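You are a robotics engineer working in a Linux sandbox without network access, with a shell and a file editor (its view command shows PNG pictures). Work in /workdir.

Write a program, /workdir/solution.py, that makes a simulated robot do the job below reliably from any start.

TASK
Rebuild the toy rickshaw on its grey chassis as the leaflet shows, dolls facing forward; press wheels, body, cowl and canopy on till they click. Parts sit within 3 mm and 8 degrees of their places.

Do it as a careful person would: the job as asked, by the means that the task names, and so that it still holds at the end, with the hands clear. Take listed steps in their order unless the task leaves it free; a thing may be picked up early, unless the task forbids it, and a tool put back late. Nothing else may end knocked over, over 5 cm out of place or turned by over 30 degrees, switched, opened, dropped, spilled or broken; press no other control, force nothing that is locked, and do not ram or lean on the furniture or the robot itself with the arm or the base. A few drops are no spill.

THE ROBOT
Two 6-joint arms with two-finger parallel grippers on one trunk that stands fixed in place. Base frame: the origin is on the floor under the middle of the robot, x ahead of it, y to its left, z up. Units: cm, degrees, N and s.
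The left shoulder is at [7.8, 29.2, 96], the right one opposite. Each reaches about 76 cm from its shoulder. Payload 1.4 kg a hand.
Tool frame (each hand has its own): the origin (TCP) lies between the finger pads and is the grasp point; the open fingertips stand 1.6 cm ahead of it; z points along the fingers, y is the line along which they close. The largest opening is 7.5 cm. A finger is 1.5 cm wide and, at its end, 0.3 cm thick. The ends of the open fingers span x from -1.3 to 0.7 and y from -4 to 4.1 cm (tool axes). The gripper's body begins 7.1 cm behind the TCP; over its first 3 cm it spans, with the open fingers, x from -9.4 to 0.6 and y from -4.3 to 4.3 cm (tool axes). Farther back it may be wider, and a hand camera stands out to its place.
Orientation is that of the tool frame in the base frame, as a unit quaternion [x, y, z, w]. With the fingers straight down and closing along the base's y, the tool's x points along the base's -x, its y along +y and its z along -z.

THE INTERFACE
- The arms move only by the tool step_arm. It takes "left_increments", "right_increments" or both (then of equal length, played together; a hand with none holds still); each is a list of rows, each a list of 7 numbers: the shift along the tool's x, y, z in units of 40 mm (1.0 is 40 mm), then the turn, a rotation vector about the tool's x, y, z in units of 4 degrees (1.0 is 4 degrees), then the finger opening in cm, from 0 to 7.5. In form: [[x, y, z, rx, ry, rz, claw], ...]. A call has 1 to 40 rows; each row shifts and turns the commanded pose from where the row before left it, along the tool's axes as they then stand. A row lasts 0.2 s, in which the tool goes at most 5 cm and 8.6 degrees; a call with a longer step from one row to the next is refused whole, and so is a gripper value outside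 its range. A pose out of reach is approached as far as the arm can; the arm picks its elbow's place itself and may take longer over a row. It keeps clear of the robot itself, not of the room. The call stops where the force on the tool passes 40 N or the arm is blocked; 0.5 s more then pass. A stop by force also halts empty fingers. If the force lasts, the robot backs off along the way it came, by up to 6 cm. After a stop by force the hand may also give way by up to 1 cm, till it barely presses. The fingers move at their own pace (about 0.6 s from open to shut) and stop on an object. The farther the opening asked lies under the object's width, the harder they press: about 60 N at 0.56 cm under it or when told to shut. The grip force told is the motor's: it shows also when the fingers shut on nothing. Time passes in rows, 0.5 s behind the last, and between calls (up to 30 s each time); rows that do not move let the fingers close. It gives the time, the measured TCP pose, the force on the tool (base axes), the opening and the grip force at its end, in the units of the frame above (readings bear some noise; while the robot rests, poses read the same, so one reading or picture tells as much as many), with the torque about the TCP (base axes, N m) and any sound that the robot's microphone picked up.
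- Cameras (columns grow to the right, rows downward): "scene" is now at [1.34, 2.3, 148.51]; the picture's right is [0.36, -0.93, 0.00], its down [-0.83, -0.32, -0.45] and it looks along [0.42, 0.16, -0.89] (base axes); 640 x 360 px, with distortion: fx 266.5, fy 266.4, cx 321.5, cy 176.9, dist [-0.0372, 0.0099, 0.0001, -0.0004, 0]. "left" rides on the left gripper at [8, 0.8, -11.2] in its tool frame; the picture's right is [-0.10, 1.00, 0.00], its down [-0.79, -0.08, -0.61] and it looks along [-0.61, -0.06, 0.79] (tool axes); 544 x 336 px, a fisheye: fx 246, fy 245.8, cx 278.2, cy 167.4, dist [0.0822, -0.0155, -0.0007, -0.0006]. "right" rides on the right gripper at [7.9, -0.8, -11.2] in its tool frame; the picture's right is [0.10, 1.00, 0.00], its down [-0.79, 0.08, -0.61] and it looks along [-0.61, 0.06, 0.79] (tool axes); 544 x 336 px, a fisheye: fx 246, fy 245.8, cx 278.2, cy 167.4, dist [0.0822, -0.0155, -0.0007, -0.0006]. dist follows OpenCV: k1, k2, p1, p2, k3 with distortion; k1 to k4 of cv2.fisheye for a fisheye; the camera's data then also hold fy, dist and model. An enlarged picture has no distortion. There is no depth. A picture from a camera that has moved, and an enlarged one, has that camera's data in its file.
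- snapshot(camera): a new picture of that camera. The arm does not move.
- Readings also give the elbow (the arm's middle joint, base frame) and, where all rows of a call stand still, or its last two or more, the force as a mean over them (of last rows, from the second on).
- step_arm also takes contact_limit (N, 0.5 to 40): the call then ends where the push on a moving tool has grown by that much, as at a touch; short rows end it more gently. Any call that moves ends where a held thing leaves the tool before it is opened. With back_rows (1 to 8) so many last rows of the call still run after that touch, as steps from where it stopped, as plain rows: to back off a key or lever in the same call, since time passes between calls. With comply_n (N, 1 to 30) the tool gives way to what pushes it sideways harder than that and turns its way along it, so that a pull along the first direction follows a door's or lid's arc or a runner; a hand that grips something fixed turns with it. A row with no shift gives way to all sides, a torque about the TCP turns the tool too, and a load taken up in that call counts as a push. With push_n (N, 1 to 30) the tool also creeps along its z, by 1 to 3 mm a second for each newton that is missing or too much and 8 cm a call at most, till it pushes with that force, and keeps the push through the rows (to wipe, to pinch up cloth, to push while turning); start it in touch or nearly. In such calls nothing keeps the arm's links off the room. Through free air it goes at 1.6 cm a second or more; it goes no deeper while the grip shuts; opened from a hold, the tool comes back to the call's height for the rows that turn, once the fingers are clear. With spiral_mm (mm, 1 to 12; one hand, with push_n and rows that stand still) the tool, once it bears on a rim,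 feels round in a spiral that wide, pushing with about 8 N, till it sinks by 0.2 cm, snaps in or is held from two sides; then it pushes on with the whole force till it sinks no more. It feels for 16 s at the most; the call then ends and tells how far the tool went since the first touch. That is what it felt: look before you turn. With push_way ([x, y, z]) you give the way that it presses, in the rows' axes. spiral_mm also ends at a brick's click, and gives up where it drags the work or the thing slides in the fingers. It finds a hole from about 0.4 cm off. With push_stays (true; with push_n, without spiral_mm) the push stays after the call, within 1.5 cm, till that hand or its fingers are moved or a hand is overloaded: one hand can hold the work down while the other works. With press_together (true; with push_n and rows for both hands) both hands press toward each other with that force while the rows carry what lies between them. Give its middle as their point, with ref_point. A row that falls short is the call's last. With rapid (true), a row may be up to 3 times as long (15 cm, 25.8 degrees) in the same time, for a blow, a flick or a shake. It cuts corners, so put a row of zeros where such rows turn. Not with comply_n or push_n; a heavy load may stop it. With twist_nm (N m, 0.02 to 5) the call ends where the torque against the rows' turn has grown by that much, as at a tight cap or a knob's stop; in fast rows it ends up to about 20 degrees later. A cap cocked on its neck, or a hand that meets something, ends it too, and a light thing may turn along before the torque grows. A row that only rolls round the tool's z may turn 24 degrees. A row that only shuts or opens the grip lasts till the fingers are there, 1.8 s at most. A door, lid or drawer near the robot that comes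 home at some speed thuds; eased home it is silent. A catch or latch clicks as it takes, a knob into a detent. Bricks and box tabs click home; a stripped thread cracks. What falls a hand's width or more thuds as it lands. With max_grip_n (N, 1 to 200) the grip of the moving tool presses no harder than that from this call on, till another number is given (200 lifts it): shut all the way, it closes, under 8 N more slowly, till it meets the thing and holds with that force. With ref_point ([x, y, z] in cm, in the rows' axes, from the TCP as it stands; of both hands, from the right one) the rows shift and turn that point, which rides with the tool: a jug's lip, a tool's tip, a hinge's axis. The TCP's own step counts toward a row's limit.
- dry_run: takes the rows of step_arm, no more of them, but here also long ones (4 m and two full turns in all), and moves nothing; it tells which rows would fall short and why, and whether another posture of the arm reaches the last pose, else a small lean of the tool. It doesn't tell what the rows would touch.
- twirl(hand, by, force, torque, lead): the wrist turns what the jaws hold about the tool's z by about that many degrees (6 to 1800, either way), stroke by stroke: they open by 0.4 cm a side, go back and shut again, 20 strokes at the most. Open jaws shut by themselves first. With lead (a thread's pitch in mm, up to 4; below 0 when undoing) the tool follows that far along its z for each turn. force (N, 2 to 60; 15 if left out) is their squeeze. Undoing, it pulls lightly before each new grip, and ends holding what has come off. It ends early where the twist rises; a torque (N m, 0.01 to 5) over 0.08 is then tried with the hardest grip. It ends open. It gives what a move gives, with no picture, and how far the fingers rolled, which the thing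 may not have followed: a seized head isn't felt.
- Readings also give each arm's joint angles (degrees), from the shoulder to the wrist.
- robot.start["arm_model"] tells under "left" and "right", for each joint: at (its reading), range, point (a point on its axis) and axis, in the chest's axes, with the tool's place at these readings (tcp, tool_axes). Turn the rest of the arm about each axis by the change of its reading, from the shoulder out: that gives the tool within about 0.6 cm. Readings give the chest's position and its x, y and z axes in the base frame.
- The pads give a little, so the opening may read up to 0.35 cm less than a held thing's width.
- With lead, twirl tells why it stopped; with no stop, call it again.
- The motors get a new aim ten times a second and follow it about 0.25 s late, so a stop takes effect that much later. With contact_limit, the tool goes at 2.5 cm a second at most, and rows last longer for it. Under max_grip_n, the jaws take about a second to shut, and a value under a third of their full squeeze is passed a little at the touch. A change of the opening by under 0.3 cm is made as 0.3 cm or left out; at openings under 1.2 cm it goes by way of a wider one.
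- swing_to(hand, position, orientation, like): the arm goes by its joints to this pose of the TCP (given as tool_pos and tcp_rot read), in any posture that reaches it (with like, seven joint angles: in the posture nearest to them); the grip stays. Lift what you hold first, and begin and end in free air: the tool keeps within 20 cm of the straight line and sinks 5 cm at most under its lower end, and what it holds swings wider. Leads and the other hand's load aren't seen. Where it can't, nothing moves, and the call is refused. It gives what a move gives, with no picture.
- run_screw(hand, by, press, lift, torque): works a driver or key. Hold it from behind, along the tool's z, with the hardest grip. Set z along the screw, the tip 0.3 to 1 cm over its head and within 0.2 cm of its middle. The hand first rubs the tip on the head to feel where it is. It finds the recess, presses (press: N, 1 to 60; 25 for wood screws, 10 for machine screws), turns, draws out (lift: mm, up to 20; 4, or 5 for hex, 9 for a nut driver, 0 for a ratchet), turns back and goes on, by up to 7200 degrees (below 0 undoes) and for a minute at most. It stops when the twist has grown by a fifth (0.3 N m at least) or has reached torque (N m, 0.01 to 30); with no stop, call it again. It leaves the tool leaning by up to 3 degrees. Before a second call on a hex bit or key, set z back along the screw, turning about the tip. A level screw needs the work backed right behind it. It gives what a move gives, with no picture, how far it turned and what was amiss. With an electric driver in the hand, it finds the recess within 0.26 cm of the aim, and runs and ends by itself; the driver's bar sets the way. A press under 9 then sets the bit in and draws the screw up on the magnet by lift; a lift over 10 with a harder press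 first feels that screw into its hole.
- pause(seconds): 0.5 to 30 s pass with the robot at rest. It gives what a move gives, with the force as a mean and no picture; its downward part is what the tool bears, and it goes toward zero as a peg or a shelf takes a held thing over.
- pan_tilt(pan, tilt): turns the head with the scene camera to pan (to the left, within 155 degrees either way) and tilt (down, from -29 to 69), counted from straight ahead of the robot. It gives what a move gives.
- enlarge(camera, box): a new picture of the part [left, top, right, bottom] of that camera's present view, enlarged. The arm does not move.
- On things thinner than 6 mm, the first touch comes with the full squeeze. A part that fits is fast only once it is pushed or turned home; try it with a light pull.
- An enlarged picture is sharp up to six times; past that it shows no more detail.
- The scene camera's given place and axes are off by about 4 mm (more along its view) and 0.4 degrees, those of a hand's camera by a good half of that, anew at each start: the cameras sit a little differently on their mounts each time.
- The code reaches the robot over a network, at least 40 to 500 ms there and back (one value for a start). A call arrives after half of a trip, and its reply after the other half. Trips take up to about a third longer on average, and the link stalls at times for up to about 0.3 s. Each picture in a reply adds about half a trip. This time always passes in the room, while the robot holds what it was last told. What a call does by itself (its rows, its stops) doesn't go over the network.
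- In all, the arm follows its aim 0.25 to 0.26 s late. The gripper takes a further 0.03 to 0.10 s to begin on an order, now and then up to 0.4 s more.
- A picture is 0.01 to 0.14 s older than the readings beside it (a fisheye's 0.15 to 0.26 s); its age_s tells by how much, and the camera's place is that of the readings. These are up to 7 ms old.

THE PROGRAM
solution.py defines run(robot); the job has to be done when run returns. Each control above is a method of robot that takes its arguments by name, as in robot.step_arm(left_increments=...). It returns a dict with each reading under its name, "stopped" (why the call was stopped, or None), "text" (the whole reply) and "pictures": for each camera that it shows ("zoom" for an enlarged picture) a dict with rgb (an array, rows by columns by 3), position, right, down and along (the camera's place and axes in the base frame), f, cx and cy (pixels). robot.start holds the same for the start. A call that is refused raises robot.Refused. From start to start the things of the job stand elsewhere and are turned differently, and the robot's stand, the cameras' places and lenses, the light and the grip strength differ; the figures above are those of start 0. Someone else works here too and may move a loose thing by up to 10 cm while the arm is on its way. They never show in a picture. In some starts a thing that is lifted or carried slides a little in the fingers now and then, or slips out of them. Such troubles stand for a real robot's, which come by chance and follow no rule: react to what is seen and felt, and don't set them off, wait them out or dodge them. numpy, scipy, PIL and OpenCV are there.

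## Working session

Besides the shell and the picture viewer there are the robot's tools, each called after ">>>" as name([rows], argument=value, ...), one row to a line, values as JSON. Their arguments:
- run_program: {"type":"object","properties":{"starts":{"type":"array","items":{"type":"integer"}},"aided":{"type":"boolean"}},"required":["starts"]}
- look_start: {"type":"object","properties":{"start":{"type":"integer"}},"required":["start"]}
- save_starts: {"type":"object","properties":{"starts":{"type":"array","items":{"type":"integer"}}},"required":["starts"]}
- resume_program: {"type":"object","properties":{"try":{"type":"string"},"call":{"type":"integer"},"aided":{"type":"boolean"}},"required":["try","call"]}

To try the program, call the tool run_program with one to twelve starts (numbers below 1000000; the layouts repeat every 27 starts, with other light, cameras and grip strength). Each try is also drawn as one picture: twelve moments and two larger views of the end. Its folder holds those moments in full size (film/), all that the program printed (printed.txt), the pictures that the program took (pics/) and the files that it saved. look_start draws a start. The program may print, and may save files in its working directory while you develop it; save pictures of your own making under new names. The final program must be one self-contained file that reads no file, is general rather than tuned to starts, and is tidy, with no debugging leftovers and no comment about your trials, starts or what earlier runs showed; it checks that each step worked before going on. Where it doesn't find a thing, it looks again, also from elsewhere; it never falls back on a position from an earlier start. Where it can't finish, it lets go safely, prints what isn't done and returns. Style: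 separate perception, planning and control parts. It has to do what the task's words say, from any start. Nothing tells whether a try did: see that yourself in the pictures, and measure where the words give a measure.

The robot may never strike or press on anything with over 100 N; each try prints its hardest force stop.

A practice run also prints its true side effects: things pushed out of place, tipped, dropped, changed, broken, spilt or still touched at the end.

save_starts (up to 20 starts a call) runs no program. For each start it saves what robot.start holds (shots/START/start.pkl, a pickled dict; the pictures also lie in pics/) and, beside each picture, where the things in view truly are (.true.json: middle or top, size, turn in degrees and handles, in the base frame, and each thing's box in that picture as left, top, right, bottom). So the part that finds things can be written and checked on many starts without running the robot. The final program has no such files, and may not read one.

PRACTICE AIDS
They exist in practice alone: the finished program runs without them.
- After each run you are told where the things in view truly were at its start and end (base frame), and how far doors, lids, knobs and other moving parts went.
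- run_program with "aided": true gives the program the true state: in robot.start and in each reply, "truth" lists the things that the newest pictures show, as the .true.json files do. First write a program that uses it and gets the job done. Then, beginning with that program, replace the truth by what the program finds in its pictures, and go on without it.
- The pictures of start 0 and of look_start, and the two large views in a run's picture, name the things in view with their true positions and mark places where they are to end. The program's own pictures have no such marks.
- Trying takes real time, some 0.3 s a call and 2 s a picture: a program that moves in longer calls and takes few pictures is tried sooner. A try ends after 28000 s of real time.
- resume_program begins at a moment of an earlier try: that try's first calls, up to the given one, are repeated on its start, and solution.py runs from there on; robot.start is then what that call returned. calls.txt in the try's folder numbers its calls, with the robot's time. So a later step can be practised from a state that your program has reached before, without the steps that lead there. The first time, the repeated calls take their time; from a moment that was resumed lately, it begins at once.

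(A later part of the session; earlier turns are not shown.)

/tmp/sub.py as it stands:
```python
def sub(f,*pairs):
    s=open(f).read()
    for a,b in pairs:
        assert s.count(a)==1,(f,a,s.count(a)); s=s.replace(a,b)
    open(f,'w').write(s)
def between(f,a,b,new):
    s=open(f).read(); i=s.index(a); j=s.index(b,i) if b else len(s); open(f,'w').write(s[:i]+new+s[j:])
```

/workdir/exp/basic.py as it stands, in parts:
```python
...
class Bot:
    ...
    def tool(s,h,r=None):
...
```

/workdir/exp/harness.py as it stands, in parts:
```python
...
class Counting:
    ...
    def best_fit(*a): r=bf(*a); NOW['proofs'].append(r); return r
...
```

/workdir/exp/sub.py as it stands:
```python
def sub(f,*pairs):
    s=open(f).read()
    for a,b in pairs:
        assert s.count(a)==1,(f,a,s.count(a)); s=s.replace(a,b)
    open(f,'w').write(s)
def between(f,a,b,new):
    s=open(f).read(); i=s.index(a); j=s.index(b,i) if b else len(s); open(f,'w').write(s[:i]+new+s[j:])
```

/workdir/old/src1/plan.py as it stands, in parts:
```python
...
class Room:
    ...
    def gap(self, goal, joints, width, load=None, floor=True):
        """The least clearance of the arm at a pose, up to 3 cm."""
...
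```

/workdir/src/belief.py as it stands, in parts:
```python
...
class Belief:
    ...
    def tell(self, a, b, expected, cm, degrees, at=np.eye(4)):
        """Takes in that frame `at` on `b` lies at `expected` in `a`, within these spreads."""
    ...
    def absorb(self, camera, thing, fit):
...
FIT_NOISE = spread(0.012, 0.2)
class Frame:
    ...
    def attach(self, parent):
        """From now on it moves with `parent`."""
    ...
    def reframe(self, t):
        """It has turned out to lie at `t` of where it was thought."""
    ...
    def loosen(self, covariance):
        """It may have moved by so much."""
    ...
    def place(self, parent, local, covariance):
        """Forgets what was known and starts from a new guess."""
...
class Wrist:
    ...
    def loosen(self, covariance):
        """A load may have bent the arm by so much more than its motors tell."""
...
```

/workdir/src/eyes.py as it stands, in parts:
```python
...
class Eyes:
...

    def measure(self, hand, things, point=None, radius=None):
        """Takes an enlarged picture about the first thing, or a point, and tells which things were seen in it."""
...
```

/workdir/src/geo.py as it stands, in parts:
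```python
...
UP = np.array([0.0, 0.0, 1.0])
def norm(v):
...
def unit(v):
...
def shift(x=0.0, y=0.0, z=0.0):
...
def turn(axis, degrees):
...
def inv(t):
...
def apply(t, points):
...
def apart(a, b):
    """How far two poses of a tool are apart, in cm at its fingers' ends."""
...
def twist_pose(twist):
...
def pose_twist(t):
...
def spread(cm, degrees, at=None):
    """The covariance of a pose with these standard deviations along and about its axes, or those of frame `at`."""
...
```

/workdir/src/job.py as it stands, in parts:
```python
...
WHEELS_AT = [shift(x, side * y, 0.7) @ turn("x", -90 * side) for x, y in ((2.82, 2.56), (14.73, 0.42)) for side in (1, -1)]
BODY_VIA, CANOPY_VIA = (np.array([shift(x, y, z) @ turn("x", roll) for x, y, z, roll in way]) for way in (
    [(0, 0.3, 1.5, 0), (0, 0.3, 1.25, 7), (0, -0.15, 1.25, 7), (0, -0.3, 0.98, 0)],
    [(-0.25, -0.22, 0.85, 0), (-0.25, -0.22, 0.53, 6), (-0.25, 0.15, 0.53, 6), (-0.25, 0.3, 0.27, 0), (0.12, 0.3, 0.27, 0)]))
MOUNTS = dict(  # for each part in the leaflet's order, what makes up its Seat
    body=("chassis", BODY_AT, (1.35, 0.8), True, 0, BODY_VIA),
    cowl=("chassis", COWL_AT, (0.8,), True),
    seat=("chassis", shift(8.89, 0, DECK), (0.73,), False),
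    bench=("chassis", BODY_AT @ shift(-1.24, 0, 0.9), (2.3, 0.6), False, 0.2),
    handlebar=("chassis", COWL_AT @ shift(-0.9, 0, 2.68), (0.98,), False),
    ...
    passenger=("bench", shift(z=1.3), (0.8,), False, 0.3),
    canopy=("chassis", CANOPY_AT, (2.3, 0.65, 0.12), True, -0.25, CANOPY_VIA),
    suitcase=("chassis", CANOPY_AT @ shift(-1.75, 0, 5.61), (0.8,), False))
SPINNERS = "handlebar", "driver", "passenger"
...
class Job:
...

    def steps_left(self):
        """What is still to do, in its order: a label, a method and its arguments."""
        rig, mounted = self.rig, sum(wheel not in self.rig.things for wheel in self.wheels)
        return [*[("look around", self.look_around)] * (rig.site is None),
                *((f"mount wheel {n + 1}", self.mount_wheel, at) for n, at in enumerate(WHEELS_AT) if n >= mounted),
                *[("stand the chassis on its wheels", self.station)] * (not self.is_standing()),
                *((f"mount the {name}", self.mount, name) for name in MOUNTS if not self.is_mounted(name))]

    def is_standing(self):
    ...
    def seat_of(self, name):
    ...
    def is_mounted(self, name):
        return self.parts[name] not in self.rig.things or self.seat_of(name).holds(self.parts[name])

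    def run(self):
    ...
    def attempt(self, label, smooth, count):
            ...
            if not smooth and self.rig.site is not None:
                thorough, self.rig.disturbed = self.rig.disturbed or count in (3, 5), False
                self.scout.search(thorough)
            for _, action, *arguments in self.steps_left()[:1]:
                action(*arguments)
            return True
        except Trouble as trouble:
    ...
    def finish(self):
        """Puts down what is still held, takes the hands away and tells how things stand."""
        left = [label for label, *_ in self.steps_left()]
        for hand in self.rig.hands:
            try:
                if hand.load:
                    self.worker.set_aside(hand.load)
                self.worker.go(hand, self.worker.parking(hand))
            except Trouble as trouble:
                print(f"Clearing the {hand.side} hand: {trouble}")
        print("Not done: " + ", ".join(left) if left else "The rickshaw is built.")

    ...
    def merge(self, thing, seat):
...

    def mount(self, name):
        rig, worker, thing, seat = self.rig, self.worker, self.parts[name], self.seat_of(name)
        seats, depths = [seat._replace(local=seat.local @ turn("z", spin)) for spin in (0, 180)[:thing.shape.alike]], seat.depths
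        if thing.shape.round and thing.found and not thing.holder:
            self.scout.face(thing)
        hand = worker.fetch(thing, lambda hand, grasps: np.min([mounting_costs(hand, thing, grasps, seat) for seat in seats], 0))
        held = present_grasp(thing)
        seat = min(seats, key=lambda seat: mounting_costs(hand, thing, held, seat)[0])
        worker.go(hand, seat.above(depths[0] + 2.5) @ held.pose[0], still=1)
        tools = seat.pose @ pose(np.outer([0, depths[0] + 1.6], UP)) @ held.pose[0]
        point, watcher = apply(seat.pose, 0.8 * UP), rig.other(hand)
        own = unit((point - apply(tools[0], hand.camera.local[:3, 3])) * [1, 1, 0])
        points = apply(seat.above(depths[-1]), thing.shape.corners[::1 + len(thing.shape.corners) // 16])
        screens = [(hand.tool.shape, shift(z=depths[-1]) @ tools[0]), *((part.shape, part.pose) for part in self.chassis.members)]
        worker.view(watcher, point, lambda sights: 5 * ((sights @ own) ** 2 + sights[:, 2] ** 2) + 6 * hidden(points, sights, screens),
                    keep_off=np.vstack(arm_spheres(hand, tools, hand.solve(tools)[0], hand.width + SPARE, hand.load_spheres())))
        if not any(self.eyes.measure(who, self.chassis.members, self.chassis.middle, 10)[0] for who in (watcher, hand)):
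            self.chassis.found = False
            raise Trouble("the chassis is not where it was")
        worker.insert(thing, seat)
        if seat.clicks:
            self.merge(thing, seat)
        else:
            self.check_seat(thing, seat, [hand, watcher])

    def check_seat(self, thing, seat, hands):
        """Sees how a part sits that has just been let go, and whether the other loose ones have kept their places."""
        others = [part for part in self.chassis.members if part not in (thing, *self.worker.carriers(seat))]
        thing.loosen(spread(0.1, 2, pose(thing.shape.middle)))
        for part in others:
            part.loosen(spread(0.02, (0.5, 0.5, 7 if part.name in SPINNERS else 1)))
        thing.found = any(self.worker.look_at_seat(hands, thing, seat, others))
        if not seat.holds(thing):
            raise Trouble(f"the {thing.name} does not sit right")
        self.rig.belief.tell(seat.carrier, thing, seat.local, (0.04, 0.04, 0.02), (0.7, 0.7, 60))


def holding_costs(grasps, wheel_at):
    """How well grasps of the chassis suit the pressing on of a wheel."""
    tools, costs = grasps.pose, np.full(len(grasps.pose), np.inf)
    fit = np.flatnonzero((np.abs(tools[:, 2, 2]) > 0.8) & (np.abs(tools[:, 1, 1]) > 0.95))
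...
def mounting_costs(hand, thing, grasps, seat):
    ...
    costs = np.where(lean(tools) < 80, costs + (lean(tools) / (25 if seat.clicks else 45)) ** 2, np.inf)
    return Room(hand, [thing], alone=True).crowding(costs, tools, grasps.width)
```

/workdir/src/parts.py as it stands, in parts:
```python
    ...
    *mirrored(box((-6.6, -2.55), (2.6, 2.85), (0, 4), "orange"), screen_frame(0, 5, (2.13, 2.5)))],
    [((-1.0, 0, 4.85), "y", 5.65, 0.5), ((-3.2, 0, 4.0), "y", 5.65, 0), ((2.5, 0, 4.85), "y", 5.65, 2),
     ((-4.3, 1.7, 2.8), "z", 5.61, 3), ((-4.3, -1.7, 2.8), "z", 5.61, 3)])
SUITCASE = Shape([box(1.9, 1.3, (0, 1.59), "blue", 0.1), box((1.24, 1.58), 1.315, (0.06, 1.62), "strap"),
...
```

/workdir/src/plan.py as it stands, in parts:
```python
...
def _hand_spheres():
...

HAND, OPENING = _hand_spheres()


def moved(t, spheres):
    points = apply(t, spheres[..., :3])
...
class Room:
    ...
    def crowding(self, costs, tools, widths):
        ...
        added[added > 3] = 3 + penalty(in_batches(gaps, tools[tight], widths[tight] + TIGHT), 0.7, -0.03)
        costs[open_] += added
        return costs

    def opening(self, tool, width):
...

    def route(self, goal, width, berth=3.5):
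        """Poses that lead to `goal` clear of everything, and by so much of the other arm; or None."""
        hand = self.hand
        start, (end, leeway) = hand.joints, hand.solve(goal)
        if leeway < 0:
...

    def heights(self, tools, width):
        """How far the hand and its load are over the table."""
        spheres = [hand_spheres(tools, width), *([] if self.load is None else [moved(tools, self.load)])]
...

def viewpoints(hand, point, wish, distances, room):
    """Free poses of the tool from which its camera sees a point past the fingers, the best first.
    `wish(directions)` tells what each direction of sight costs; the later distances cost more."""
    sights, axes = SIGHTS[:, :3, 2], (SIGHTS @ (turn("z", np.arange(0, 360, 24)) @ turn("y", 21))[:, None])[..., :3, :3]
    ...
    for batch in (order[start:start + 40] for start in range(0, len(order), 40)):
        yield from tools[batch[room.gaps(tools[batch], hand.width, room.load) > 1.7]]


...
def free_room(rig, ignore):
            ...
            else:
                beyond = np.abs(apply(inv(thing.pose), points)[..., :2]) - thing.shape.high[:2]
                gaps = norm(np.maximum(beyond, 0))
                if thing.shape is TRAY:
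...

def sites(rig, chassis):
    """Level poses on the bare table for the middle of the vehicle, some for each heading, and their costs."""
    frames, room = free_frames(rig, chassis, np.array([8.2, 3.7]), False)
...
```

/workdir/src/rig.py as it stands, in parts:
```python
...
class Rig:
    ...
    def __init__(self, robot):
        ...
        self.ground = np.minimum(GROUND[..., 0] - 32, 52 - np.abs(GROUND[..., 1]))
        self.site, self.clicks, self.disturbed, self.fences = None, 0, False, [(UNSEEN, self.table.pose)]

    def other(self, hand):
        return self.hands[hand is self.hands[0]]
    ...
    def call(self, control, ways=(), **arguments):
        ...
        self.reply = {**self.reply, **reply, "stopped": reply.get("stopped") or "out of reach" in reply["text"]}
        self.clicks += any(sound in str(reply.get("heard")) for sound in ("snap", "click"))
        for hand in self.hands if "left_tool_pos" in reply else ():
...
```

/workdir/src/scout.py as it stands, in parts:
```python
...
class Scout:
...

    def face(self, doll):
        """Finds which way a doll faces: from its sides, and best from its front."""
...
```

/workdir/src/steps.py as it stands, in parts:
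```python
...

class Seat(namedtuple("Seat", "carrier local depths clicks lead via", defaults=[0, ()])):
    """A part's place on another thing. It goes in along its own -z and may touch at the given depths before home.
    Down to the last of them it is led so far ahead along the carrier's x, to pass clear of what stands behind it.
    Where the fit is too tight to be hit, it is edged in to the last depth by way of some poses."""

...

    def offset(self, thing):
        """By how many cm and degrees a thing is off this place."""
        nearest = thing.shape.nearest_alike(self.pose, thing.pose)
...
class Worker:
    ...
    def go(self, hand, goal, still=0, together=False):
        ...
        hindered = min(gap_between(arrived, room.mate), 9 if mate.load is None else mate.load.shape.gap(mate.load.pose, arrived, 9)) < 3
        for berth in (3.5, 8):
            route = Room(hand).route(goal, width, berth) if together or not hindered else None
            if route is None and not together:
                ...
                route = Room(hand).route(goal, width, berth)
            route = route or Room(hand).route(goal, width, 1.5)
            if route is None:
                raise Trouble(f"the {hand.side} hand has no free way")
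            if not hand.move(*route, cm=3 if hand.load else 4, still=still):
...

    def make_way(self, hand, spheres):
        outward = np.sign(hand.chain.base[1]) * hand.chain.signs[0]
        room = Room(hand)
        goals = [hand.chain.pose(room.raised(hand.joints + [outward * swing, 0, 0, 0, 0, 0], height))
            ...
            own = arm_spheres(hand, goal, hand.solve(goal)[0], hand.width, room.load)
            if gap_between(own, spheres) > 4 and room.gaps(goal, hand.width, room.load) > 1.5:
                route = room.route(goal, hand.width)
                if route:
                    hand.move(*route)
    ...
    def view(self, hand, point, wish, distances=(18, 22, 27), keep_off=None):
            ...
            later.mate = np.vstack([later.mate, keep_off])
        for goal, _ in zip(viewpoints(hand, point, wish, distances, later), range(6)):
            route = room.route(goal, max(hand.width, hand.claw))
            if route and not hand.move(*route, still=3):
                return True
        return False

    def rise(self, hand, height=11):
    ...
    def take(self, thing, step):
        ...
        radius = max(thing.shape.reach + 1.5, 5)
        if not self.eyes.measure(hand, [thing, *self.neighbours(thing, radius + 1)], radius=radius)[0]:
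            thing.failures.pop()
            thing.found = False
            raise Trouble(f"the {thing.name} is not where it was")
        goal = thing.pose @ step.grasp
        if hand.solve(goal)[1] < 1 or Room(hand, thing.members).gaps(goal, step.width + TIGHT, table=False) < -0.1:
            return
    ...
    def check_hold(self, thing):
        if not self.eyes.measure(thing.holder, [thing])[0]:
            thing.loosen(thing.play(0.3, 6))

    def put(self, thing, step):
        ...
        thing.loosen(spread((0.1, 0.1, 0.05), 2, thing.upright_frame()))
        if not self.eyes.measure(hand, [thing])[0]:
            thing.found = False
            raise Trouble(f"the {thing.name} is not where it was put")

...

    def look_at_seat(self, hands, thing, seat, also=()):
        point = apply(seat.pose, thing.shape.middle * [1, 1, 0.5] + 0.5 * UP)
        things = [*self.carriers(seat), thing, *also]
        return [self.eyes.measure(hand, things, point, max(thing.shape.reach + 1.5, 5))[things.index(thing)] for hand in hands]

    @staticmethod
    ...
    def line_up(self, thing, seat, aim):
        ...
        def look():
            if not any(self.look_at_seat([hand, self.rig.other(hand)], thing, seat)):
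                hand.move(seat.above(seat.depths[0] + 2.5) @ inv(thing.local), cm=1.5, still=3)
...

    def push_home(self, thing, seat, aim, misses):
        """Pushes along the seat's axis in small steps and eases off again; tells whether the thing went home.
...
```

```bash
cd /workdir; cp -r src /tmp/src_037; cat > /tmp/e1.py <<'EOF'
exec(open('/tmp/sub.py').read())
sub('src/parts.py',
('''((2.5, 0, 4.85), "y", 5.65, 2),
     ((-4.3, 1.7, 2.8), "z", 5.61, 3), ((-4.3, -1.7, 2.8), "z", 5.61, 3)])''',
'''((2.5, 0, 4.85), "y", 5.65, 3.4),
     ((-1.75, 0, 6.0), "x", 1.8, 2.5), ((-1.75, 0, 6.0), "y", 0.8, 2.5), *(((-4.3, y, 2.8), "z", 5.61, 3) for y in (-1.7, 1.7))])'''))
sub('src/plan.py',
('''HAND, OPENING = _hand_spheres()
''','''HAND, OPENING = _hand_spheres()
SIGHT_LINE = np.linspace((1.2, 0, -0.4, 0.25), (6.4, 0, -8.7, 0.25), 10)  # from the fingertips to the hand's camera
FINGERTIP = np.array([0.25, 0, 1.52])
'''),
('''        costs[open_] += added
        return costs
''','''        costs[open_] += added + 3 * self.is_blind(tools[open_])
        return costs

    def is_blind(self, tools):
        """At which poses something stands between the camera and the fingertips."""
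        return np.any([shape.gap(t, moved(tools, SIGHT_LINE), 0.1) < 0 for shape, t in self.placed], 0)
'''),
('''    def route(self, goal, width, berth=3.5):
        """Poses that lead to `goal` clear of everything, and by so much of the other arm; or None."""
        hand = self.hand
''','''    def route(self, goal, width, berth=None):
        """Poses that lead to `goal` clear of everything, and by so much of the other arm; or None."""
        hand, berth = self.hand, berth or self.hand.rig.berth
'''),
('''    def heights(self, tools, width):
''','''    def way_out(self, width):
        """Poses that lead by small steps to where there is more room; none if there is enough here."""
        steps, way = np.stack(np.meshgrid(*[(0, -0.7, 0.7)] * 3), -1).reshape(-1, 3), [self.hand.tool.pose]
        for _ in range(10):
            tools = pose(steps) @ way[-1]
            room = [1, 0.5] @ np.minimum(self.clearances(tools, width, self.load), [[1.6], [4]])
            best = np.argmax(room - 0.02 * norm(steps) - 9 * (self.hand.solve(tools)[1] < 1))
            if best == 0:
                break
            way.append(tools[best])
        return way[1:]

    def heights(self, tools, width):
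'''),
('''def viewpoints(hand, point, wish, distances, room):
    """Free poses of the tool from which its camera sees a point past the fingers, the best first.
''','''def viewpoints(hand, point, wish, distances, room, berth):
    """Free poses of the tool from which its camera sees a point past the fingers, the best first.
'''),
('''        yield from tools[batch[room.gaps(tools[batch], hand.width, room.load) > 1.7]]
''','''        yield from tools[batch[np.all(room.clearances(tools[batch], hand.width, room.load).T > (1.7, berth), 1)]]
'''),
('''np.abs(apply(inv(thing.pose), points)[..., :2]) - thing.shape.high[:2]
''','''(np.abs(apply(inv(thing.pose), points) - thing.shape.middle) - (thing.shape.high - thing.shape.middle))[..., :2]
'''),
('''def sites(rig, chassis):
''','''def dropping_spot(hand, thing):
    """The handiest pose of the tool that has the fingertips on the table, with room for a thing all round; or None."""
    frames, room = free_frames(hand.rig, thing, np.full(2, thing.shape.reach), False)
    tools = (frames @ turn("y", 180) @ shift(*-FINGERTIP)).reshape(-1, 4, 4)
    costs = penalty(room.ravel(), 8, -2) + reach_cost(hand, tools, shift(z=2 * thing.shape.reach) @ tools) + apart(tools, hand.tool.pose) / 20
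    return tools[costs.argmin()] if np.isfinite(costs).any() else None


def sites(rig, chassis):
'''))
sub('src/rig.py',
('''        self.site, self.clicks, self.disturbed, self.fences = None, 0, False, [(UNSEEN, self.table.pose)]
''','''        self.site, self.clicks, self.disturbed, self.fences = None, 0, False, [(UNSEEN, self.table.pose)]
        self.berth = 5.5  # how far the arms keep apart where they can; it grows when the robot finds them too near
'''),
('''        self.clicks += any(''','''        self.berth = min(self.berth + 0.5 * ("meet the other arm" in reply["text"]), 8.5)
        self.clicks += any('''))
sub('src/eyes.py',
('''    def measure(self, hand, things''','''    def verify(self, views, thing, play):
        """Tests in pictures of both hands whether a thing has kept its place, or lies clearly better within some play.
        Tells whether it was seen; None if too little of it shows."""
        near = [self.fit(picture, hand, thing) for hand, picture in views]
        weights = [fit.extent * (fit.extent > 1.5) for fit in near]
        if sum(weights) < 4:
            return None
        stays = np.average([fit.agreement for fit in near], weights=weights)
        if stays < 0.85:
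            wide = [self.fit(picture, hand, thing, play) for hand, picture in views]
            if np.average([fit.agreement * (fit.extent > 0.7 * weight) for fit, weight in zip(wide, weights)], weights=weights) > max(stays + 0.12, 0.62):
                thing.loosen(play)
            elif stays < 0.5:
                return False
        for index in np.argsort(weights)[::-1]:
            self.take_in(views[index][1], views[index][0], thing)
        return True

    def find_swung(self, picture, thing):
        """Seeks a held thing that has swung about the line between the pads; tells whether it was found."""
        hand, play = thing.holder, thing.play(0.3, 6)
        pivot, seen = inv(thing.local) @ shift(z=1), inv(hand.camera.pose) @ thing.pose
        doubt, others = self.rig.belief.doubt(hand.camera, thing) + FIT_NOISE + play, self.others(hand, thing)
        fits = [best_fit(picture, thing.shape, seen @ swing, doubt, others) for swing in pivot @ turn("y", np.arange(-90, 91, 10)) @ inv(pivot)]
        fit = max(fits, key=lambda fit: fit.agreement - 1 / (fit.extent + 0.1))
        if fit.agreement < 0.68 or fit.extent < 3:
            return False
        thing.reframe(inv(seen) @ fit.guess)
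        thing.loosen(thing.play(0.3, 6))
        self.rig.belief.absorb(hand.camera, thing, fit)
        return True

    def measure(self, hand, things'''))
sub('src/steps.py',
('''"carrier local depths clicks lead via", defaults=[0, ()])):''','''"carrier local depths clicks lead via flank top", defaults=[0, (), None, None])):'''),
('''    Where the fit is too tight to be hit, it is edged in to the last depth by way of some poses."""''',
'''    Where the fit is too tight to be hit, it is edged in to the last depth by way of some poses,
    or it is let go there, nudged at its flank till it sinks in, and pressed on its top."""'''),
('''9)) < 3
        for berth in (3.5, 8):''','''9)) < self.rig.berth - 0.5
        for berth in (self.rig.berth, 9):'''),
('''            route = route or Room(hand).route(goal, width, 1.5)
            if route is None:
''','''            route = route or Room(hand).route(goal, width, 3) or self.get_free(hand) and Room(hand).route(goal, width, 1.5)
            if not route:
'''),
('''            route = route or Room(hand).route(goal, width, 3) or self.get_free(hand) and Room(hand).route(goal, width, 1.5)
''','''            route = route or Room(hand).route(goal, width, 3)
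            if route is None:
                self.get_free(hand)
                route = Room(hand).route(goal, width, 1.5)
'''),
('''            if not route:
''','''            if route is None:
'''),
('''    def make_way(self, hand, spheres):
        outward = np.sign(hand.chain.base[1]) * hand.chain.signs[0]
''','''    def get_free(self, hand):
        """Eases a hand out of a tight place."""
        way = Room(hand).way_out(hand.width)
        if way:
            hand.move(*way, cm=1)

    def make_way(self, hand, spheres):
        self.get_free(hand)
        outward = np.sign(hand.chain.base[1]) * hand.chain.signs[0]
'''),
('''gap_between(own, spheres) > 4 and room.gaps(goal, hand.width, room.load) > 1.5:
                route = room.route(goal, hand.width)
''','''gap_between(own, spheres) > self.rig.berth and room.gaps(goal, hand.width, room.load) > 1.5:
                route = room.route(goal, hand.width) or room.route(goal, hand.width, 3)
'''),
('''        for goal, _ in zip(viewpoints(hand, point, wish, distances, later), range(6)):
            route = room.route(goal, max(hand.width, hand.claw))
            if route and not hand.move(*route, still=3):
                return True
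        return False
''','''        for berth in (self.rig.berth, 3.5):
            for goal, _ in zip(viewpoints(hand, point, wish, distances, later, berth), range(4)):
                route = room.route(goal, max(hand.width, hand.claw), berth)
                if route and not hand.move(*route, still=3):
                    return True
        return False
'''),
('''        if not self.eyes.measure(hand, [thing, *self.neighbours(thing, radius + 1)], radius=radius)[0]:
            thing.failures.pop()
            thing.found = False
            raise Trouble(f"the {thing.name} is not where it was")
        goal = thing.pose @ step.grasp
        if hand.solve''','''        seen = self.eyes.measure(hand, [thing, *self.neighbours(thing, radius + 1)], radius=radius)[0]
        if seen is False:
            thing.failures.pop()
            thing.found = False
            raise Trouble(f"the {thing.name} is not where it was")
        goal = thing.pose @ step.grasp
        if not seen or hand.solve'''),
('''        if not self.eyes.measure(thing.holder, [thing])[0]:
            thing.loosen(thing.play(0.3, 6))
''','''        """Measures a thing in the hand; if it can't be made out there, it is put down to be sought anew."""
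        picture = thing.holder.picture(thing.middle, thing.shape.reach + 1.5)
        seen = self.eyes.take_in(picture, thing.holder, thing)
        if seen is None:
            thing.loosen(thing.play(0.3, 6))
        elif not seen and not self.eyes.find_swung(picture, thing):
            self.let_down(thing)
            raise Trouble(f"the {thing.name} was not held as it should be")

    def let_down(self, thing):
        """Lowers a thing over a free spot till it touches, however it is held, and lets go of it."""
        hand, heights = thing.holder, np.arange(2 * thing.shape.reach + 1, 0.2, -0.4)
        spot = dropping_spot(hand, thing)
        if spot is None:
            raise Trouble(f"there is no room for the {thing.name}")
        self.go(hand, shift(z=heights[0]) @ spot, still=3)
        for height in heights[1:]:
            if not hand.creep(shift(z=height) @ spot, 0.25, 2):
                break
        thing.attach(self.rig.table)
        thing.found = False
        hand.grip(hand.width + 1.5)
        self.back_off(hand, 6)
'''),
('''        if not self.eyes.measure(hand, [thing])[0]:
            thing.found = False
            raise Trouble(f"the {thing.name} is not where it was put")''','''        if self.eyes.measure(hand, [thing])[0] is False:
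            thing.found = False
            raise Trouble(f"the {thing.name} is not where it was put")'''),
('''    def look_at_seat(self, hands, thing, seat, also=()):
        point = apply(seat.pose, thing.shape.middle * [1, 1, 0.5] + 0.5 * UP)
        things = [*self.carriers(seat), thing, *also]
        return [self.eyes.measure(hand, things, point, max(thing.shape.reach + 1.5, 5))[things.index(thing)] for hand in hands]
''','''    def look_at_seat(self, hand, thing, seat):
        """Measures a part at its seat with both cameras; tells whether one of them saw it."""
        things = [*self.carriers(seat), thing]
        return any([self.eyes.measure(who, things, *seat.in_sight(thing))[-1] for who in (hand, self.rig.other(hand))])
'''),
('''    def offset(self, thing):
''','''    def in_sight(self, thing):
        """The point and the radius of a picture that shows a part on its way in."""
        return apply(self.pose, thing.shape.middle * [1, 1, 0.5] + 0.5 * UP), max(thing.shape.reach + 1.5, 5)

    def offset(self, thing):
'''),
('''if not any(self.look_at_seat([hand, self.rig.other(hand)], thing, seat)):''','''if not self.look_at_seat(hand, thing, seat):'''))
between('src/steps.py','    def push_home(self',None,'''    def push_home(self, hand, grasp, seat, aim, misses):
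        """Pushes along the seat's axis in small steps and eases off again; tells whether the part went home.
        The hand steers against the give of its arm, unless the other one holds the carrier: then that one does.
        Where the part bears on the rim is added to `misses`."""
        holder, rig, depth = seat.carrier.holder, self.rig, seat.depths[-1]
        axis, free, clicks = seat.pose[:3, 2], hand.force, rig.clicks
        slack = {who: inv(who.tool.read) @ who.aim for who in (hand, holder) if who}
        anchor, home, push, touches = holder and holder.tool.pose, False, 0, []
        height = (inv(seat.pose) @ hand.tool.pose @ inv(grasp))[2, 3]
        for _ in range(40):
            astray = pose_twist(inv(hand.tool.pose) @ seat.above(height, aim, led=False) @ grasp)
            steering = 0.65 * (not holder or push < 2 and height > depth - 0.2)
            moves = {hand: hand.steps_to_aim(pose(-axis * (0.3 if push > 8 else 0.2)) @ hand.aim @ twist_pose(steering * astray))}
            if holder:
                moves[holder] = holder.steps([anchor], 1.5, 4)
            stopped = rig.drive(moves)
            push, (*aside, height) = (hand.force - free) @ axis, (inv(seat.pose) @ hand.tool.pose @ inv(grasp))[:3, 3]
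            if push > 1.5 and height > depth - 0.25:
                touches.append(aside)
            deep = height < max(0.3, 0.5 * depth)
            home = rig.clicks > clicks if seat.clicks else deep and push > (3 if height < 0.08 else 9)
            if home or stopped or push > (33 if deep else 12 if height < depth - 0.25 else 6.5):
                break
        rig.drive({who: who.steps_to_aim(who.tool.read @ rest) for who, rest in slack.items()})
        misses += touches[:1]
        return home

    def withdraw(self, thing, seat):
        entered = (inv(seat.pose) @ thing.pose)[2, 3] < seat.depths[-1] + 0.1
        way = [seat.above(seat.depths[-1] + 0.6, led=False), seat.above(seat.depths[0] + 0.9)]
        thing.holder.move(*(way[0 if entered else 1:] @ inv(thing.local)), cm=1, still=3)
        self.jostled(seat, 0.1)

    def insert(self, thing, seat):
        """Brings a held thing into its seat and lets go of it."""
        hand, clicks, misses = thing.holder, self.rig.clicks, []
        self.go(hand, seat.above(seat.depths[0] + 1.6) @ inv(thing.local), still=3, together=True)
        for _ in range(8):
            aim = likeliest_aim(misses)
            home = self.line_up(thing, seat, aim) and self.push_home(hand, inv(thing.local), seat, aim, misses)
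            if home or seat.clicks and self.rig.clicks > clicks:
                break
            self.withdraw(thing, seat)
        else:
            thing.failures.append((hand, inv(thing.local)))
            raise Trouble(f"the {thing.name} does not go home")
        self.release(thing, seat.carrier, hand.aim)
        self.jostled(seat, 0.08)

    def drop_in(self, thing, seat):
        """Lets a part go on the rim of its seat and nudges it with the open fingers till it sinks in."""
        hand, feet = thing.holder, thing.shape.corners[thing.shape.corners[:, 2] < 0.01]
        self.go(hand, seat.above(seat.depths[0] + 1.6) @ inv(thing.local), still=3, together=True)
        if not self.line_up(thing, seat, (seat.lead / 3, 0)):
            self.withdraw(thing, seat)
            raise Trouble(f"the {thing.name} meets something on its way down")
        flanking, width = pose(seat.flank, inv(thing.local)[:3, :3]) @ shift(z=-1), hand.width
        thing.attach(seat.carrier)
        hand.grip(width + 1.3)
        for nudge in (0.1, 0.15, 0.2, 0.25, None):
            thing.loosen(spread(0.2, (4, 3, 1)))
            self.jostled(seat, 0.03)
            thing.found = self.look_at_seat(hand, thing, seat)
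            off = inv(seat.pose) @ thing.pose
            sunk, roll = apply(off, feet)[:, 2].max() < 0.44, np.degrees(off[2, 1])
            if sunk or abs(roll) < 1.3 or not (thing.found and nudge):
                break
            level = seat.pose @ shift(y=apply(off, seat.flank)[1])
            hand.move(level @ flanking, cm=0.7, still=1)
            hand.move(level @ shift(y=np.sign(roll) * ((hand.width - width) / 2 + nudge)) @ flanking, cm=0.1, still=1)
            hand.move(level @ flanking, cm=0.3, still=2)
        hand.move(shift(z=4) @ hand.tool.pose, cm=1.2, still=3)
        if not (thing.found and sunk and norm(off[:2, 3]) < 0.27):
            raise Trouble(f"the {thing.name} does not sink into its place")

    def press_on(self, hand, thing, seat):
        """Presses a part that lies in its seat home with the fingertips."""
        tips = pose(axes=(inv(seat.pose) @ hand.tool.pose)[:3, :3]) @ shift(*-FINGERTIP)
        top = Seat(seat.carrier, seat.local @ pose(seat.top), (1.0,), True)
        hand.grip(3)
        hand.move(top.above(1.6) @ tips, cm=1.5, still=3)
        home = hand.creep(top.above(0.7) @ tips, 0.15) and self.push_home(hand, tips, top, (0, 0), [])
        hand.move(top.above(3) @ tips, cm=0.7, still=3)
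        self.jostled(seat, 0.3)
        if not home:
            thing.loosen(spread(0.1, 1))
            raise Trouble(f"the {thing.name} does not click")
''')
sub('src/job.py',
('''BODY_VIA, CANOPY_VIA = (np.array([shift(x, y, z) @ turn("x", roll) for x, y, z, roll in way]) for way in (
    [(0, 0.3, 1.5, 0), (0, 0.3, 1.25, 7), (0, -0.15, 1.25, 7), (0, -0.3, 0.98, 0)],
    [(-0.25, -0.22, 0.85, 0), (-0.25, -0.22, 0.53, 6), (-0.25, 0.15, 0.53, 6), (-0.25, 0.3, 0.27, 0), (0.12, 0.3, 0.27, 0)]))
''','''BODY_VIA = np.array([shift(0, y, z) @ turn("x", roll) for y, z, roll in ((0.3, 1.5, 0), (0.3, 1.25, 7), (-0.15, 1.25, 7), (-0.3, 0.98, 0))])
'''),
('''(2.3, 0.65, 0.12), True, -0.25, CANOPY_VIA),''','''(2.3, 0.62), True, -0.25, (), (-3.2, 0, 4), (-2, 0, 5.61)),'''),
('''    def steps_left(self):
        """What is still to do, in its order: a label, a method and its arguments."""
        rig, mounted = self.rig, sum(wheel not in self.rig.things for wheel in self.wheels)
''','''    def steps_left(self, possible=True):
        """What is still to do, in its order: a label, a method and its arguments. What the canopy covers is not possible."""
        rig, mounted = self.rig, sum(wheel not in self.rig.things for wheel in self.wheels)
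        names = list(MOUNTS)[list(MOUNTS).index("canopy") if possible and self.is_mounted("canopy") else 0:]
'''),
('''for name in MOUNTS if not self.is_mounted(name))]''','''for name in names if not self.is_mounted(name))]'''),
('''        return self.parts[name] not in self.rig.things or self.seat_of(name).holds(self.parts[name])
''','''        thing, seat = self.parts[name], self.seat_of(name)
        return thing not in self.rig.things if seat.clicks else seat.holds(thing)
'''),
('''                thorough, self.rig.disturbed = self.rig.disturbed or count in (3, 5), False
                self.scout.search(thorough)
''','''                thorough, self.rig.disturbed = self.rig.disturbed or count in (3, 5), False
                self.review()
                self.scout.search(thorough)
                self.stationed &= count != 4 or norm((self.chassis.middle - self.rig.site[:3, 3])[:2]) < 6
'''),
('''        left = [label for label, *_ in self.steps_left()]
        for hand in self.rig.hands:
            try:
                if hand.load:
                    self.worker.set_aside(hand.load)
                self.worker.go(hand, self.worker.parking(hand))
            except Trouble as trouble:
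                print(f"Clearing the {hand.side} hand: {trouble}")
''','''        left, worker = [label for label, *_ in self.steps_left(possible=False)], self.worker
        for action in (worker.set_aside, worker.let_down, None):
            for hand in self.rig.hands:
                try:
                    if action is None:
                        worker.go(hand, worker.parking(hand))
                    elif hand.load:
                        action(hand.load)
                except Trouble as trouble:
                    print(f"Clearing the {hand.side} hand: {trouble}")
'''))
between('src/job.py','    def mount(self, name):','def holding_costs','''    def mount(self, name):
        worker, thing, seat = self.worker, self.parts[name], self.seat_of(name)
        for part in self.chassis.members[1:]:
            if part is not thing and self.seat_of(part.name).clicks:
                worker.set_aside(part)
        seats = [seat._replace(local=seat.local @ turn("z", spin)) for spin in (0, 180)[:thing.shape.alike]]
        if thing.shape.round and thing.found and not thing.holder:
            self.scout.face(thing)
        hand = worker.fetch(thing, lambda hand, grasps: np.min([mounting_costs(hand, thing, grasps, seat) for seat in seats], 0))
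        seat = min(seats, key=lambda seat: mounting_costs(hand, thing, present_grasp(thing), seat)[0])
        worker.go(hand, seat.above(seat.depths[0] + 2.5) @ inv(thing.local), still=1)
        self.post_watcher(thing, seat)
        if seat.top is None:
            worker.insert(thing, seat)
        else:
            worker.drop_in(thing, seat)
            self.check_seats(*map(self.parts.get, SPINNERS))
            worker.press_on(hand, thing, seat)
        if seat.clicks:
            self.merge(thing, seat)
        else:
            thing.loosen(spread(0.1, 2, pose(thing.shape.middle)))
            self.rig.belief.tell(seat.carrier, thing, seat.local, (0.04, 0.04, 0.02), (0.7, 0.7, 60))
        if len(self.chassis.members) > 1:
            self.check_seats(self.parts["handlebar"] if seat.clicks else thing)

    def post_watcher(self, thing, seat):
        """Has the free hand look at a seat from across the sight of the one that holds the part."""
        hand, depths = thing.holder, seat.depths
        tools = seat.pose @ pose(np.outer([0, depths[0] + 1.6], UP)) @ inv(thing.local)
        point, watcher = apply(seat.pose, 0.8 * UP), self.rig.other(hand)
        own = unit((point - apply(tools[0], hand.camera.local[:3, 3])) * [1, 1, 0])
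        points = apply(seat.above(depths[-1]), thing.shape.corners[::1 + len(thing.shape.corners) // 16])
        screens = [(hand.tool.shape, shift(z=depths[-1]) @ tools[0]), *((part.shape, part.pose) for part in self.chassis.members)]
        self.worker.view(watcher, point, lambda sights: 5 * ((sights @ own) ** 2 + sights[:, 2] ** 2) + 6 * hidden(points, sights, screens),
                         keep_off=np.vstack(arm_spheres(hand, tools, hand.solve(tools)[0], hand.width + SPARE, hand.load_spheres())))
        self.worker.may_have_slid(thing)
        self.worker.check_hold(thing)
        if not any(self.eyes.measure(who, self.chassis.members, self.chassis.middle, 10)[0] for who in (watcher, hand)):
            self.chassis.found = False
            raise Trouble("the chassis is not where it was")

    def check_seats(self, *things, hands=None):
        """Sees whether loose parts sit as they should, and whether those beside them have kept their places."""
        loose, unseen = [part for part in self.chassis.members[1:] if not self.seat_of(part.name).clicks], set(things)
        for thing in things:
            if thing in unseen:
                views = [(hand, hand.picture(*self.seat_of(thing.name).in_sight(thing))) for hand in hands or self.rig.hands]
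                views = [(hand, picture) for hand, picture in views if self.eyes.take_in(picture, hand, self.chassis) is not False]
                for part in loose:
                    spins = part.name in SPINNERS
                    part.loosen(spread(0.02, (0.5, 0.5, 7 if spins else 1)))
                    seen = self.eyes.verify(views, part, spread(0.3, (5, 5, 35 if spins else 5), pose(part.shape.middle)))
                    part.found &= seen is not False
                    unseen -= {part} if seen is not None else set()
        for part in loose:
            if not self.is_mounted(part.name):
                raise Trouble(f"the {part.name} does not sit right")
        return not unseen

    def review(self):
        """Looks from other sides whether parts that went missing at their seats are in them after all."""
        for name in MOUNTS if self.is_standing() and self.chassis.found else ():
            thing, seat = self.parts[name], self.seat_of(name)
            if thing.found or thing.parent is None or seat.clicks or not seat.carrier.found or seat.offset(thing)[0] > 6:
                continue
            thing.place(seat.carrier, seat.local, spread(0.04, (0.7, 0.7, 5)))
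            thing.found = True
            hands = [hand for hand in self.rig.hands if self.scout.peer(hand, thing)]
            try:
                thing.found = bool(hands) and self.check_seats(thing, hands=hands)
            except Trouble as trouble:
                print(f"Looking at the vehicle: {trouble}")


''')
sub('src/job.py',
('''    return Room(hand, [thing], alone=True).crowding(costs, tools, grasps.width)''',
'''    if seat.top is not None:
        astride = (grasps.width > 5) & (np.abs(grasps.pose[:, 1, 1]) > 0.95) & (lean(tools) < 45)
        later = (seat.pose @ pose(point, grasps.pose[:, :3, :3]) @ shift(*-FINGERTIP) for point in (seat.flank, seat.top + 3 * UP))
        costs = np.where(astride, costs + reach_cost(hand, *later), np.inf)
    return Room(hand, [thing], alone=True).crowding(costs, tools, grasps.width)'''))
sub('src/scout.py',
('''    def face(self, doll):''','''    def peer(self, hand, thing):
        """Brings a hand to a new and open sight of a thing from near; tells whether it could."""
        points, screens = apply(thing.pose, thing.shape.skin[::8, :3]), self.screens(thing)
        self.worker.rise(hand)
        if not self.worker.view(hand, thing.middle, lambda sights: 6 * (sights[:, 2] + 0.5) ** 2 + 10 * hidden(points, sights, screens)
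                                + self.staleness(thing.middle, sights)):
            return False
        self.looks.append((thing.middle, unit(thing.middle - hand.camera.pose[:3, 3])))
        return True

    def face(self, doll):'''))
EOF
python /tmp/e1.py && L=1500 W=60 bash exp/lg.sh 037_2 | sed -n 8,9p; W=150 bash exp/lg.sh 037_2 1 2000 | awk '/mount_the_body/{f=1} /mount_the_cowl/{f=0} f' | grep -vE "see " | head -70
```

```text
CP stand_the_chassis_on_its_wheels call 394 | put 394 chassis right w 4.99 | BLOCKED 399 right [ 0.25 0.04 0.19 -0.17 0.23 0.04] [ 1.1 1
CP mount_the_body call 405 | pushed 476 False | pushed 529 False | pushed 585 False | pushed 640 False | pushed 701 False | pushed 723 False | SOUND 750 snap
CHECKPOINT mount_the_body call 405 clock 570.3 cpu 134
 take 405 body left w 5.52 at [-0.58 0. 2.19] z [-0.59 0. -0.81] x [0.81 0. -0.59] 
 grip 415 left 0 -> 5.39 58.4 [-0.3 0.1 1.5]
 view 420 right True [50.28 2.08 88.08]
 push 435 body off [0.01 0.01 0.97 -0.13 0.1 -0.32]
 436 [0.06 -0.08 0.83 -0.22 0.16 -0.29] F [-0.44 0.78 -0.8]
 437 [0.09 -0.03 0.56 -0.23 0.06 -0.33] F [0.42 0.69 0.19]
 438 [0.09 -0.05 0.36 -0.23 0.07 -0.26] F [0.27 1.17 -0.21]
 439 [0.08 -0.05 0.17 -0.23 0.08 -0.21] F [-1.04 1.49 1.]
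 440 [0.01 -0.08 0.12 -0.37 0.28 -0.26] F [-0.33 0.86 3.7]
 441 [-0.05 -0.06 0.07 -0.44 0.45 -0.32] F [-0.73 -0.03 7.4]
 442 [-0.1 -0.06 0.09 -0.48 0.6 -0.25] F [-0.17 0.38 6.2]
 443 [-0.1 -0.07 0.09 -0.48 0.59 -0.28] F [-0.14 -0.28 6.4]
 444 [-0.09 -0.05 0.1 -0.42 0.56 -0.37] F [0.34 0.09 6.7]
 445 [-0.09 -0.05 0.1 -0.42 0.56 -0.37] F [-1.07 0.57 5.7]
 446 [-0.09 -0.03 0.1 -0.42 0.56 -0.37] F [-0.1 -0.37 6.1]
 447 [-0.12 -0.05 0.11 -0.41 0.71 -0.14] F [0.25 1.08 6.79]
 448 [-0.13 -0.04 0.11 -0.41 0.71 -0.15] F [0.22 0.71 6.]
 449 [-0.13 -0.04 0.11 -0.41 0.71 -0.15] F [-0.41 -0.43 5.8]
 450 [-0.13 -0.03 0.11 -0.41 0.72 -0.16] F [0.16 -0. 6.8]
 451 [-0.13 -0.03 0.11 -0.41 0.72 -0.16] F [-0.01 -0.1 7.]
 452 [-0.13 -0.02 0.1 -0.41 0.72 -0.17] F [-0.2 0.02 5.7]
 453 [-0.13 -0.02 0.1 -0.41 0.72 -0.17] F [-0.47 0.11 6.4]
 454 [-0.13 -0.01 0.11 -0.41 0.72 -0.2] F [1.03 0.47 5.99]
 455 [-0.13 -0.01 0.11 -0.41 0.72 -0.2] F [-0.1 0.88 5.9]
 456 [-0.16 -0.02 0.11 -0.36 0.81 -0.17] F [-0.1 -0.15 6.5]
 457 [-0.17 -0.04 0.1 -0.33 0.84 -0.15] F [0.9 0.75 7.79]
 458 [-0.17 -0.04 0.1 -0.34 0.84 -0.18] F [1.05 0.26 7.39]
 459 [-0.17 -0.03 0.1 -0.34 0.84 -0.19] F [0.19 0.36 6.8]
 460 [-0.2 -0.03 0.1 -0.28 0.94 -0.16] F [-0.37 0.96 6.6]
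 461 [-0.2 -0.04 0.1 -0.28 0.94 -0.17] F [-0.23 0.7 6.5]
 462 [-0.2 -0.03 0.1 -0.28 0.94 -0.18] F [0.59 0.69 7.89]
 463 [-0.2 -0.03 0.1 -0.28 0.94 -0.18] F [0.1 1.56 6.99]
 464 [-0.2 -0.03 0.1 -0.29 0.94 -0.21] F [0.5 0.41 5.9]
 465 [-0.2 -0.02 0.1 -0.29 0.94 -0.22] F [-0.13 0.52 7.]
 466 [-0.2 -0.02 0.1 -0.29 0.94 -0.22] F [0.36 0.45 6.]
 467 [-0.22 -0.03 0.12 -0.38 1. -0.15] F [-0.44 0.24 5.5]
 468 [-0.24 -0.02 0.11 -0.26 1.06 -0.27] F [0.54 0.78 7.29]
 469 [-0.24 -0.01 0.11 -0.26 1.06 -0.3] F [1.21 0.57 6.79]
 470 [-0.24 -0.01 0.11 -0.26 1.06 -0.3] F [0.57 1.13 7.29]
 471 [-0.24 -0.01 0.11 -0.26 1.06 -0.3] F [-0.38 0.16 7.5]
 472 [-0.24 -0.01 0.11 -0.26 1.06 -0.3] F [0.54 1.8 6.99]
 473 [-0.24 -0.01 0.11 -0.27 1.06 -0.31] F [0.26 1.08 7.59]
 474 [-0.24 -0.01 0.11 -0.27 1.06 -0.33] F [-0.57 0.28 6.8]
 475 [-0.24 -0.01 0.11 -0.27 1.06 -0.33] F [0.46 1.53 6.99]
 476 [-0.16 -0.05 6.81 -0.41 0.97 -0.18] F [-0.65 1.81 -0.01]
 pushed 476 False
 push 488 body off [-0. -0.04 0.99 -0.48 -0.05 0.17]
 489 [-0.04 -0.08 0.78 -0.63 0.05 0.12] F [0.35 0.86 0.19]
 490 [-0.01 -0.06 0.52 -0.66 -0.07 0.07] F [-0.34 -0.85 0.21]
 491 [-0.04 -0.07 0.37 -0.6 0.03 0.06] F [0.4 0.77 0.89]
 492 [-0.01 -0.04 0.18 -0.66 -0.07 0.16] F [-0.3 -0.27 1.1]
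 493 [-0.08 -0.07 0.12 -0.79 0.14 0.17] F [1.05 -1.04 5.9]
 494 [-0.13 -0.07 0.07 -0.57 0.3 0.12] F [1.56 -0.66 9.19]
 495 [-0.23 -0.09 -0. -0.62 0.59 -0.03] F [2.93 -0.4 12.78]
 496 [-0.26 -0.08 -0. -0.56 0.68 -0.03] F [1.67 -0.61 11.49]
 497 [-0.31 -0.07 -0.01 -0.6 0.82 -0.] F [2.36 -0.81 13.58]
 498 [-0.31 -0.07 0. -0.58 0.85 0.05] F [2.26 -1.53 12.09]
 499 [-0.31 -0.07 0.03 -0.58 0.85 0.05] F [1.95 -1.36 11.89]
 500 [-0.33 -0.04 0.03 -0.43 0.89 -0.01] F [1.8 -0.65 11.79]
 501 [-0.34 -0.04 0.04 -0.5 0.92 0.11] F [2.29 -0.51 11.78]
 502 [-0.34 -0.03 0.03 -0.5 0.92 0.1] F [1.46 -1.5 11.69]
 503 [-0.38 -0.03 0.04 -0.47 1.04 0.02] F [1.84 -0.74 10.49]
 504 [-0.38 0.01 0.04 -0.47 1.04 0.] F [1.7 -0.47 10.69]
 505 [-0.38 0.02 0.05 -0.42 1.05 0.14] F [1.51 0.33 9.99]
 506 [-0.38 0.03 0.04 -0.43 1.05 0.12] F [2.69 -1.31 10.18]
 507 [-0.42 0.03 0.04 -0.37 1.14 0.12] F [1.75 -0.79 10.29]
 508 [-0.42 0.04 0.04 -0.37 1.14 0.12] F [2.02 -1.1 9.69]
 509 [-0.42 0.04 0.04 -0.37 1.14 0.1] F [1.54 -1.69 10.19]
 510 [-0.42 0.05 0.04 -0.38 1.15 0.08] F [0.9 -0.89 10.7]
```

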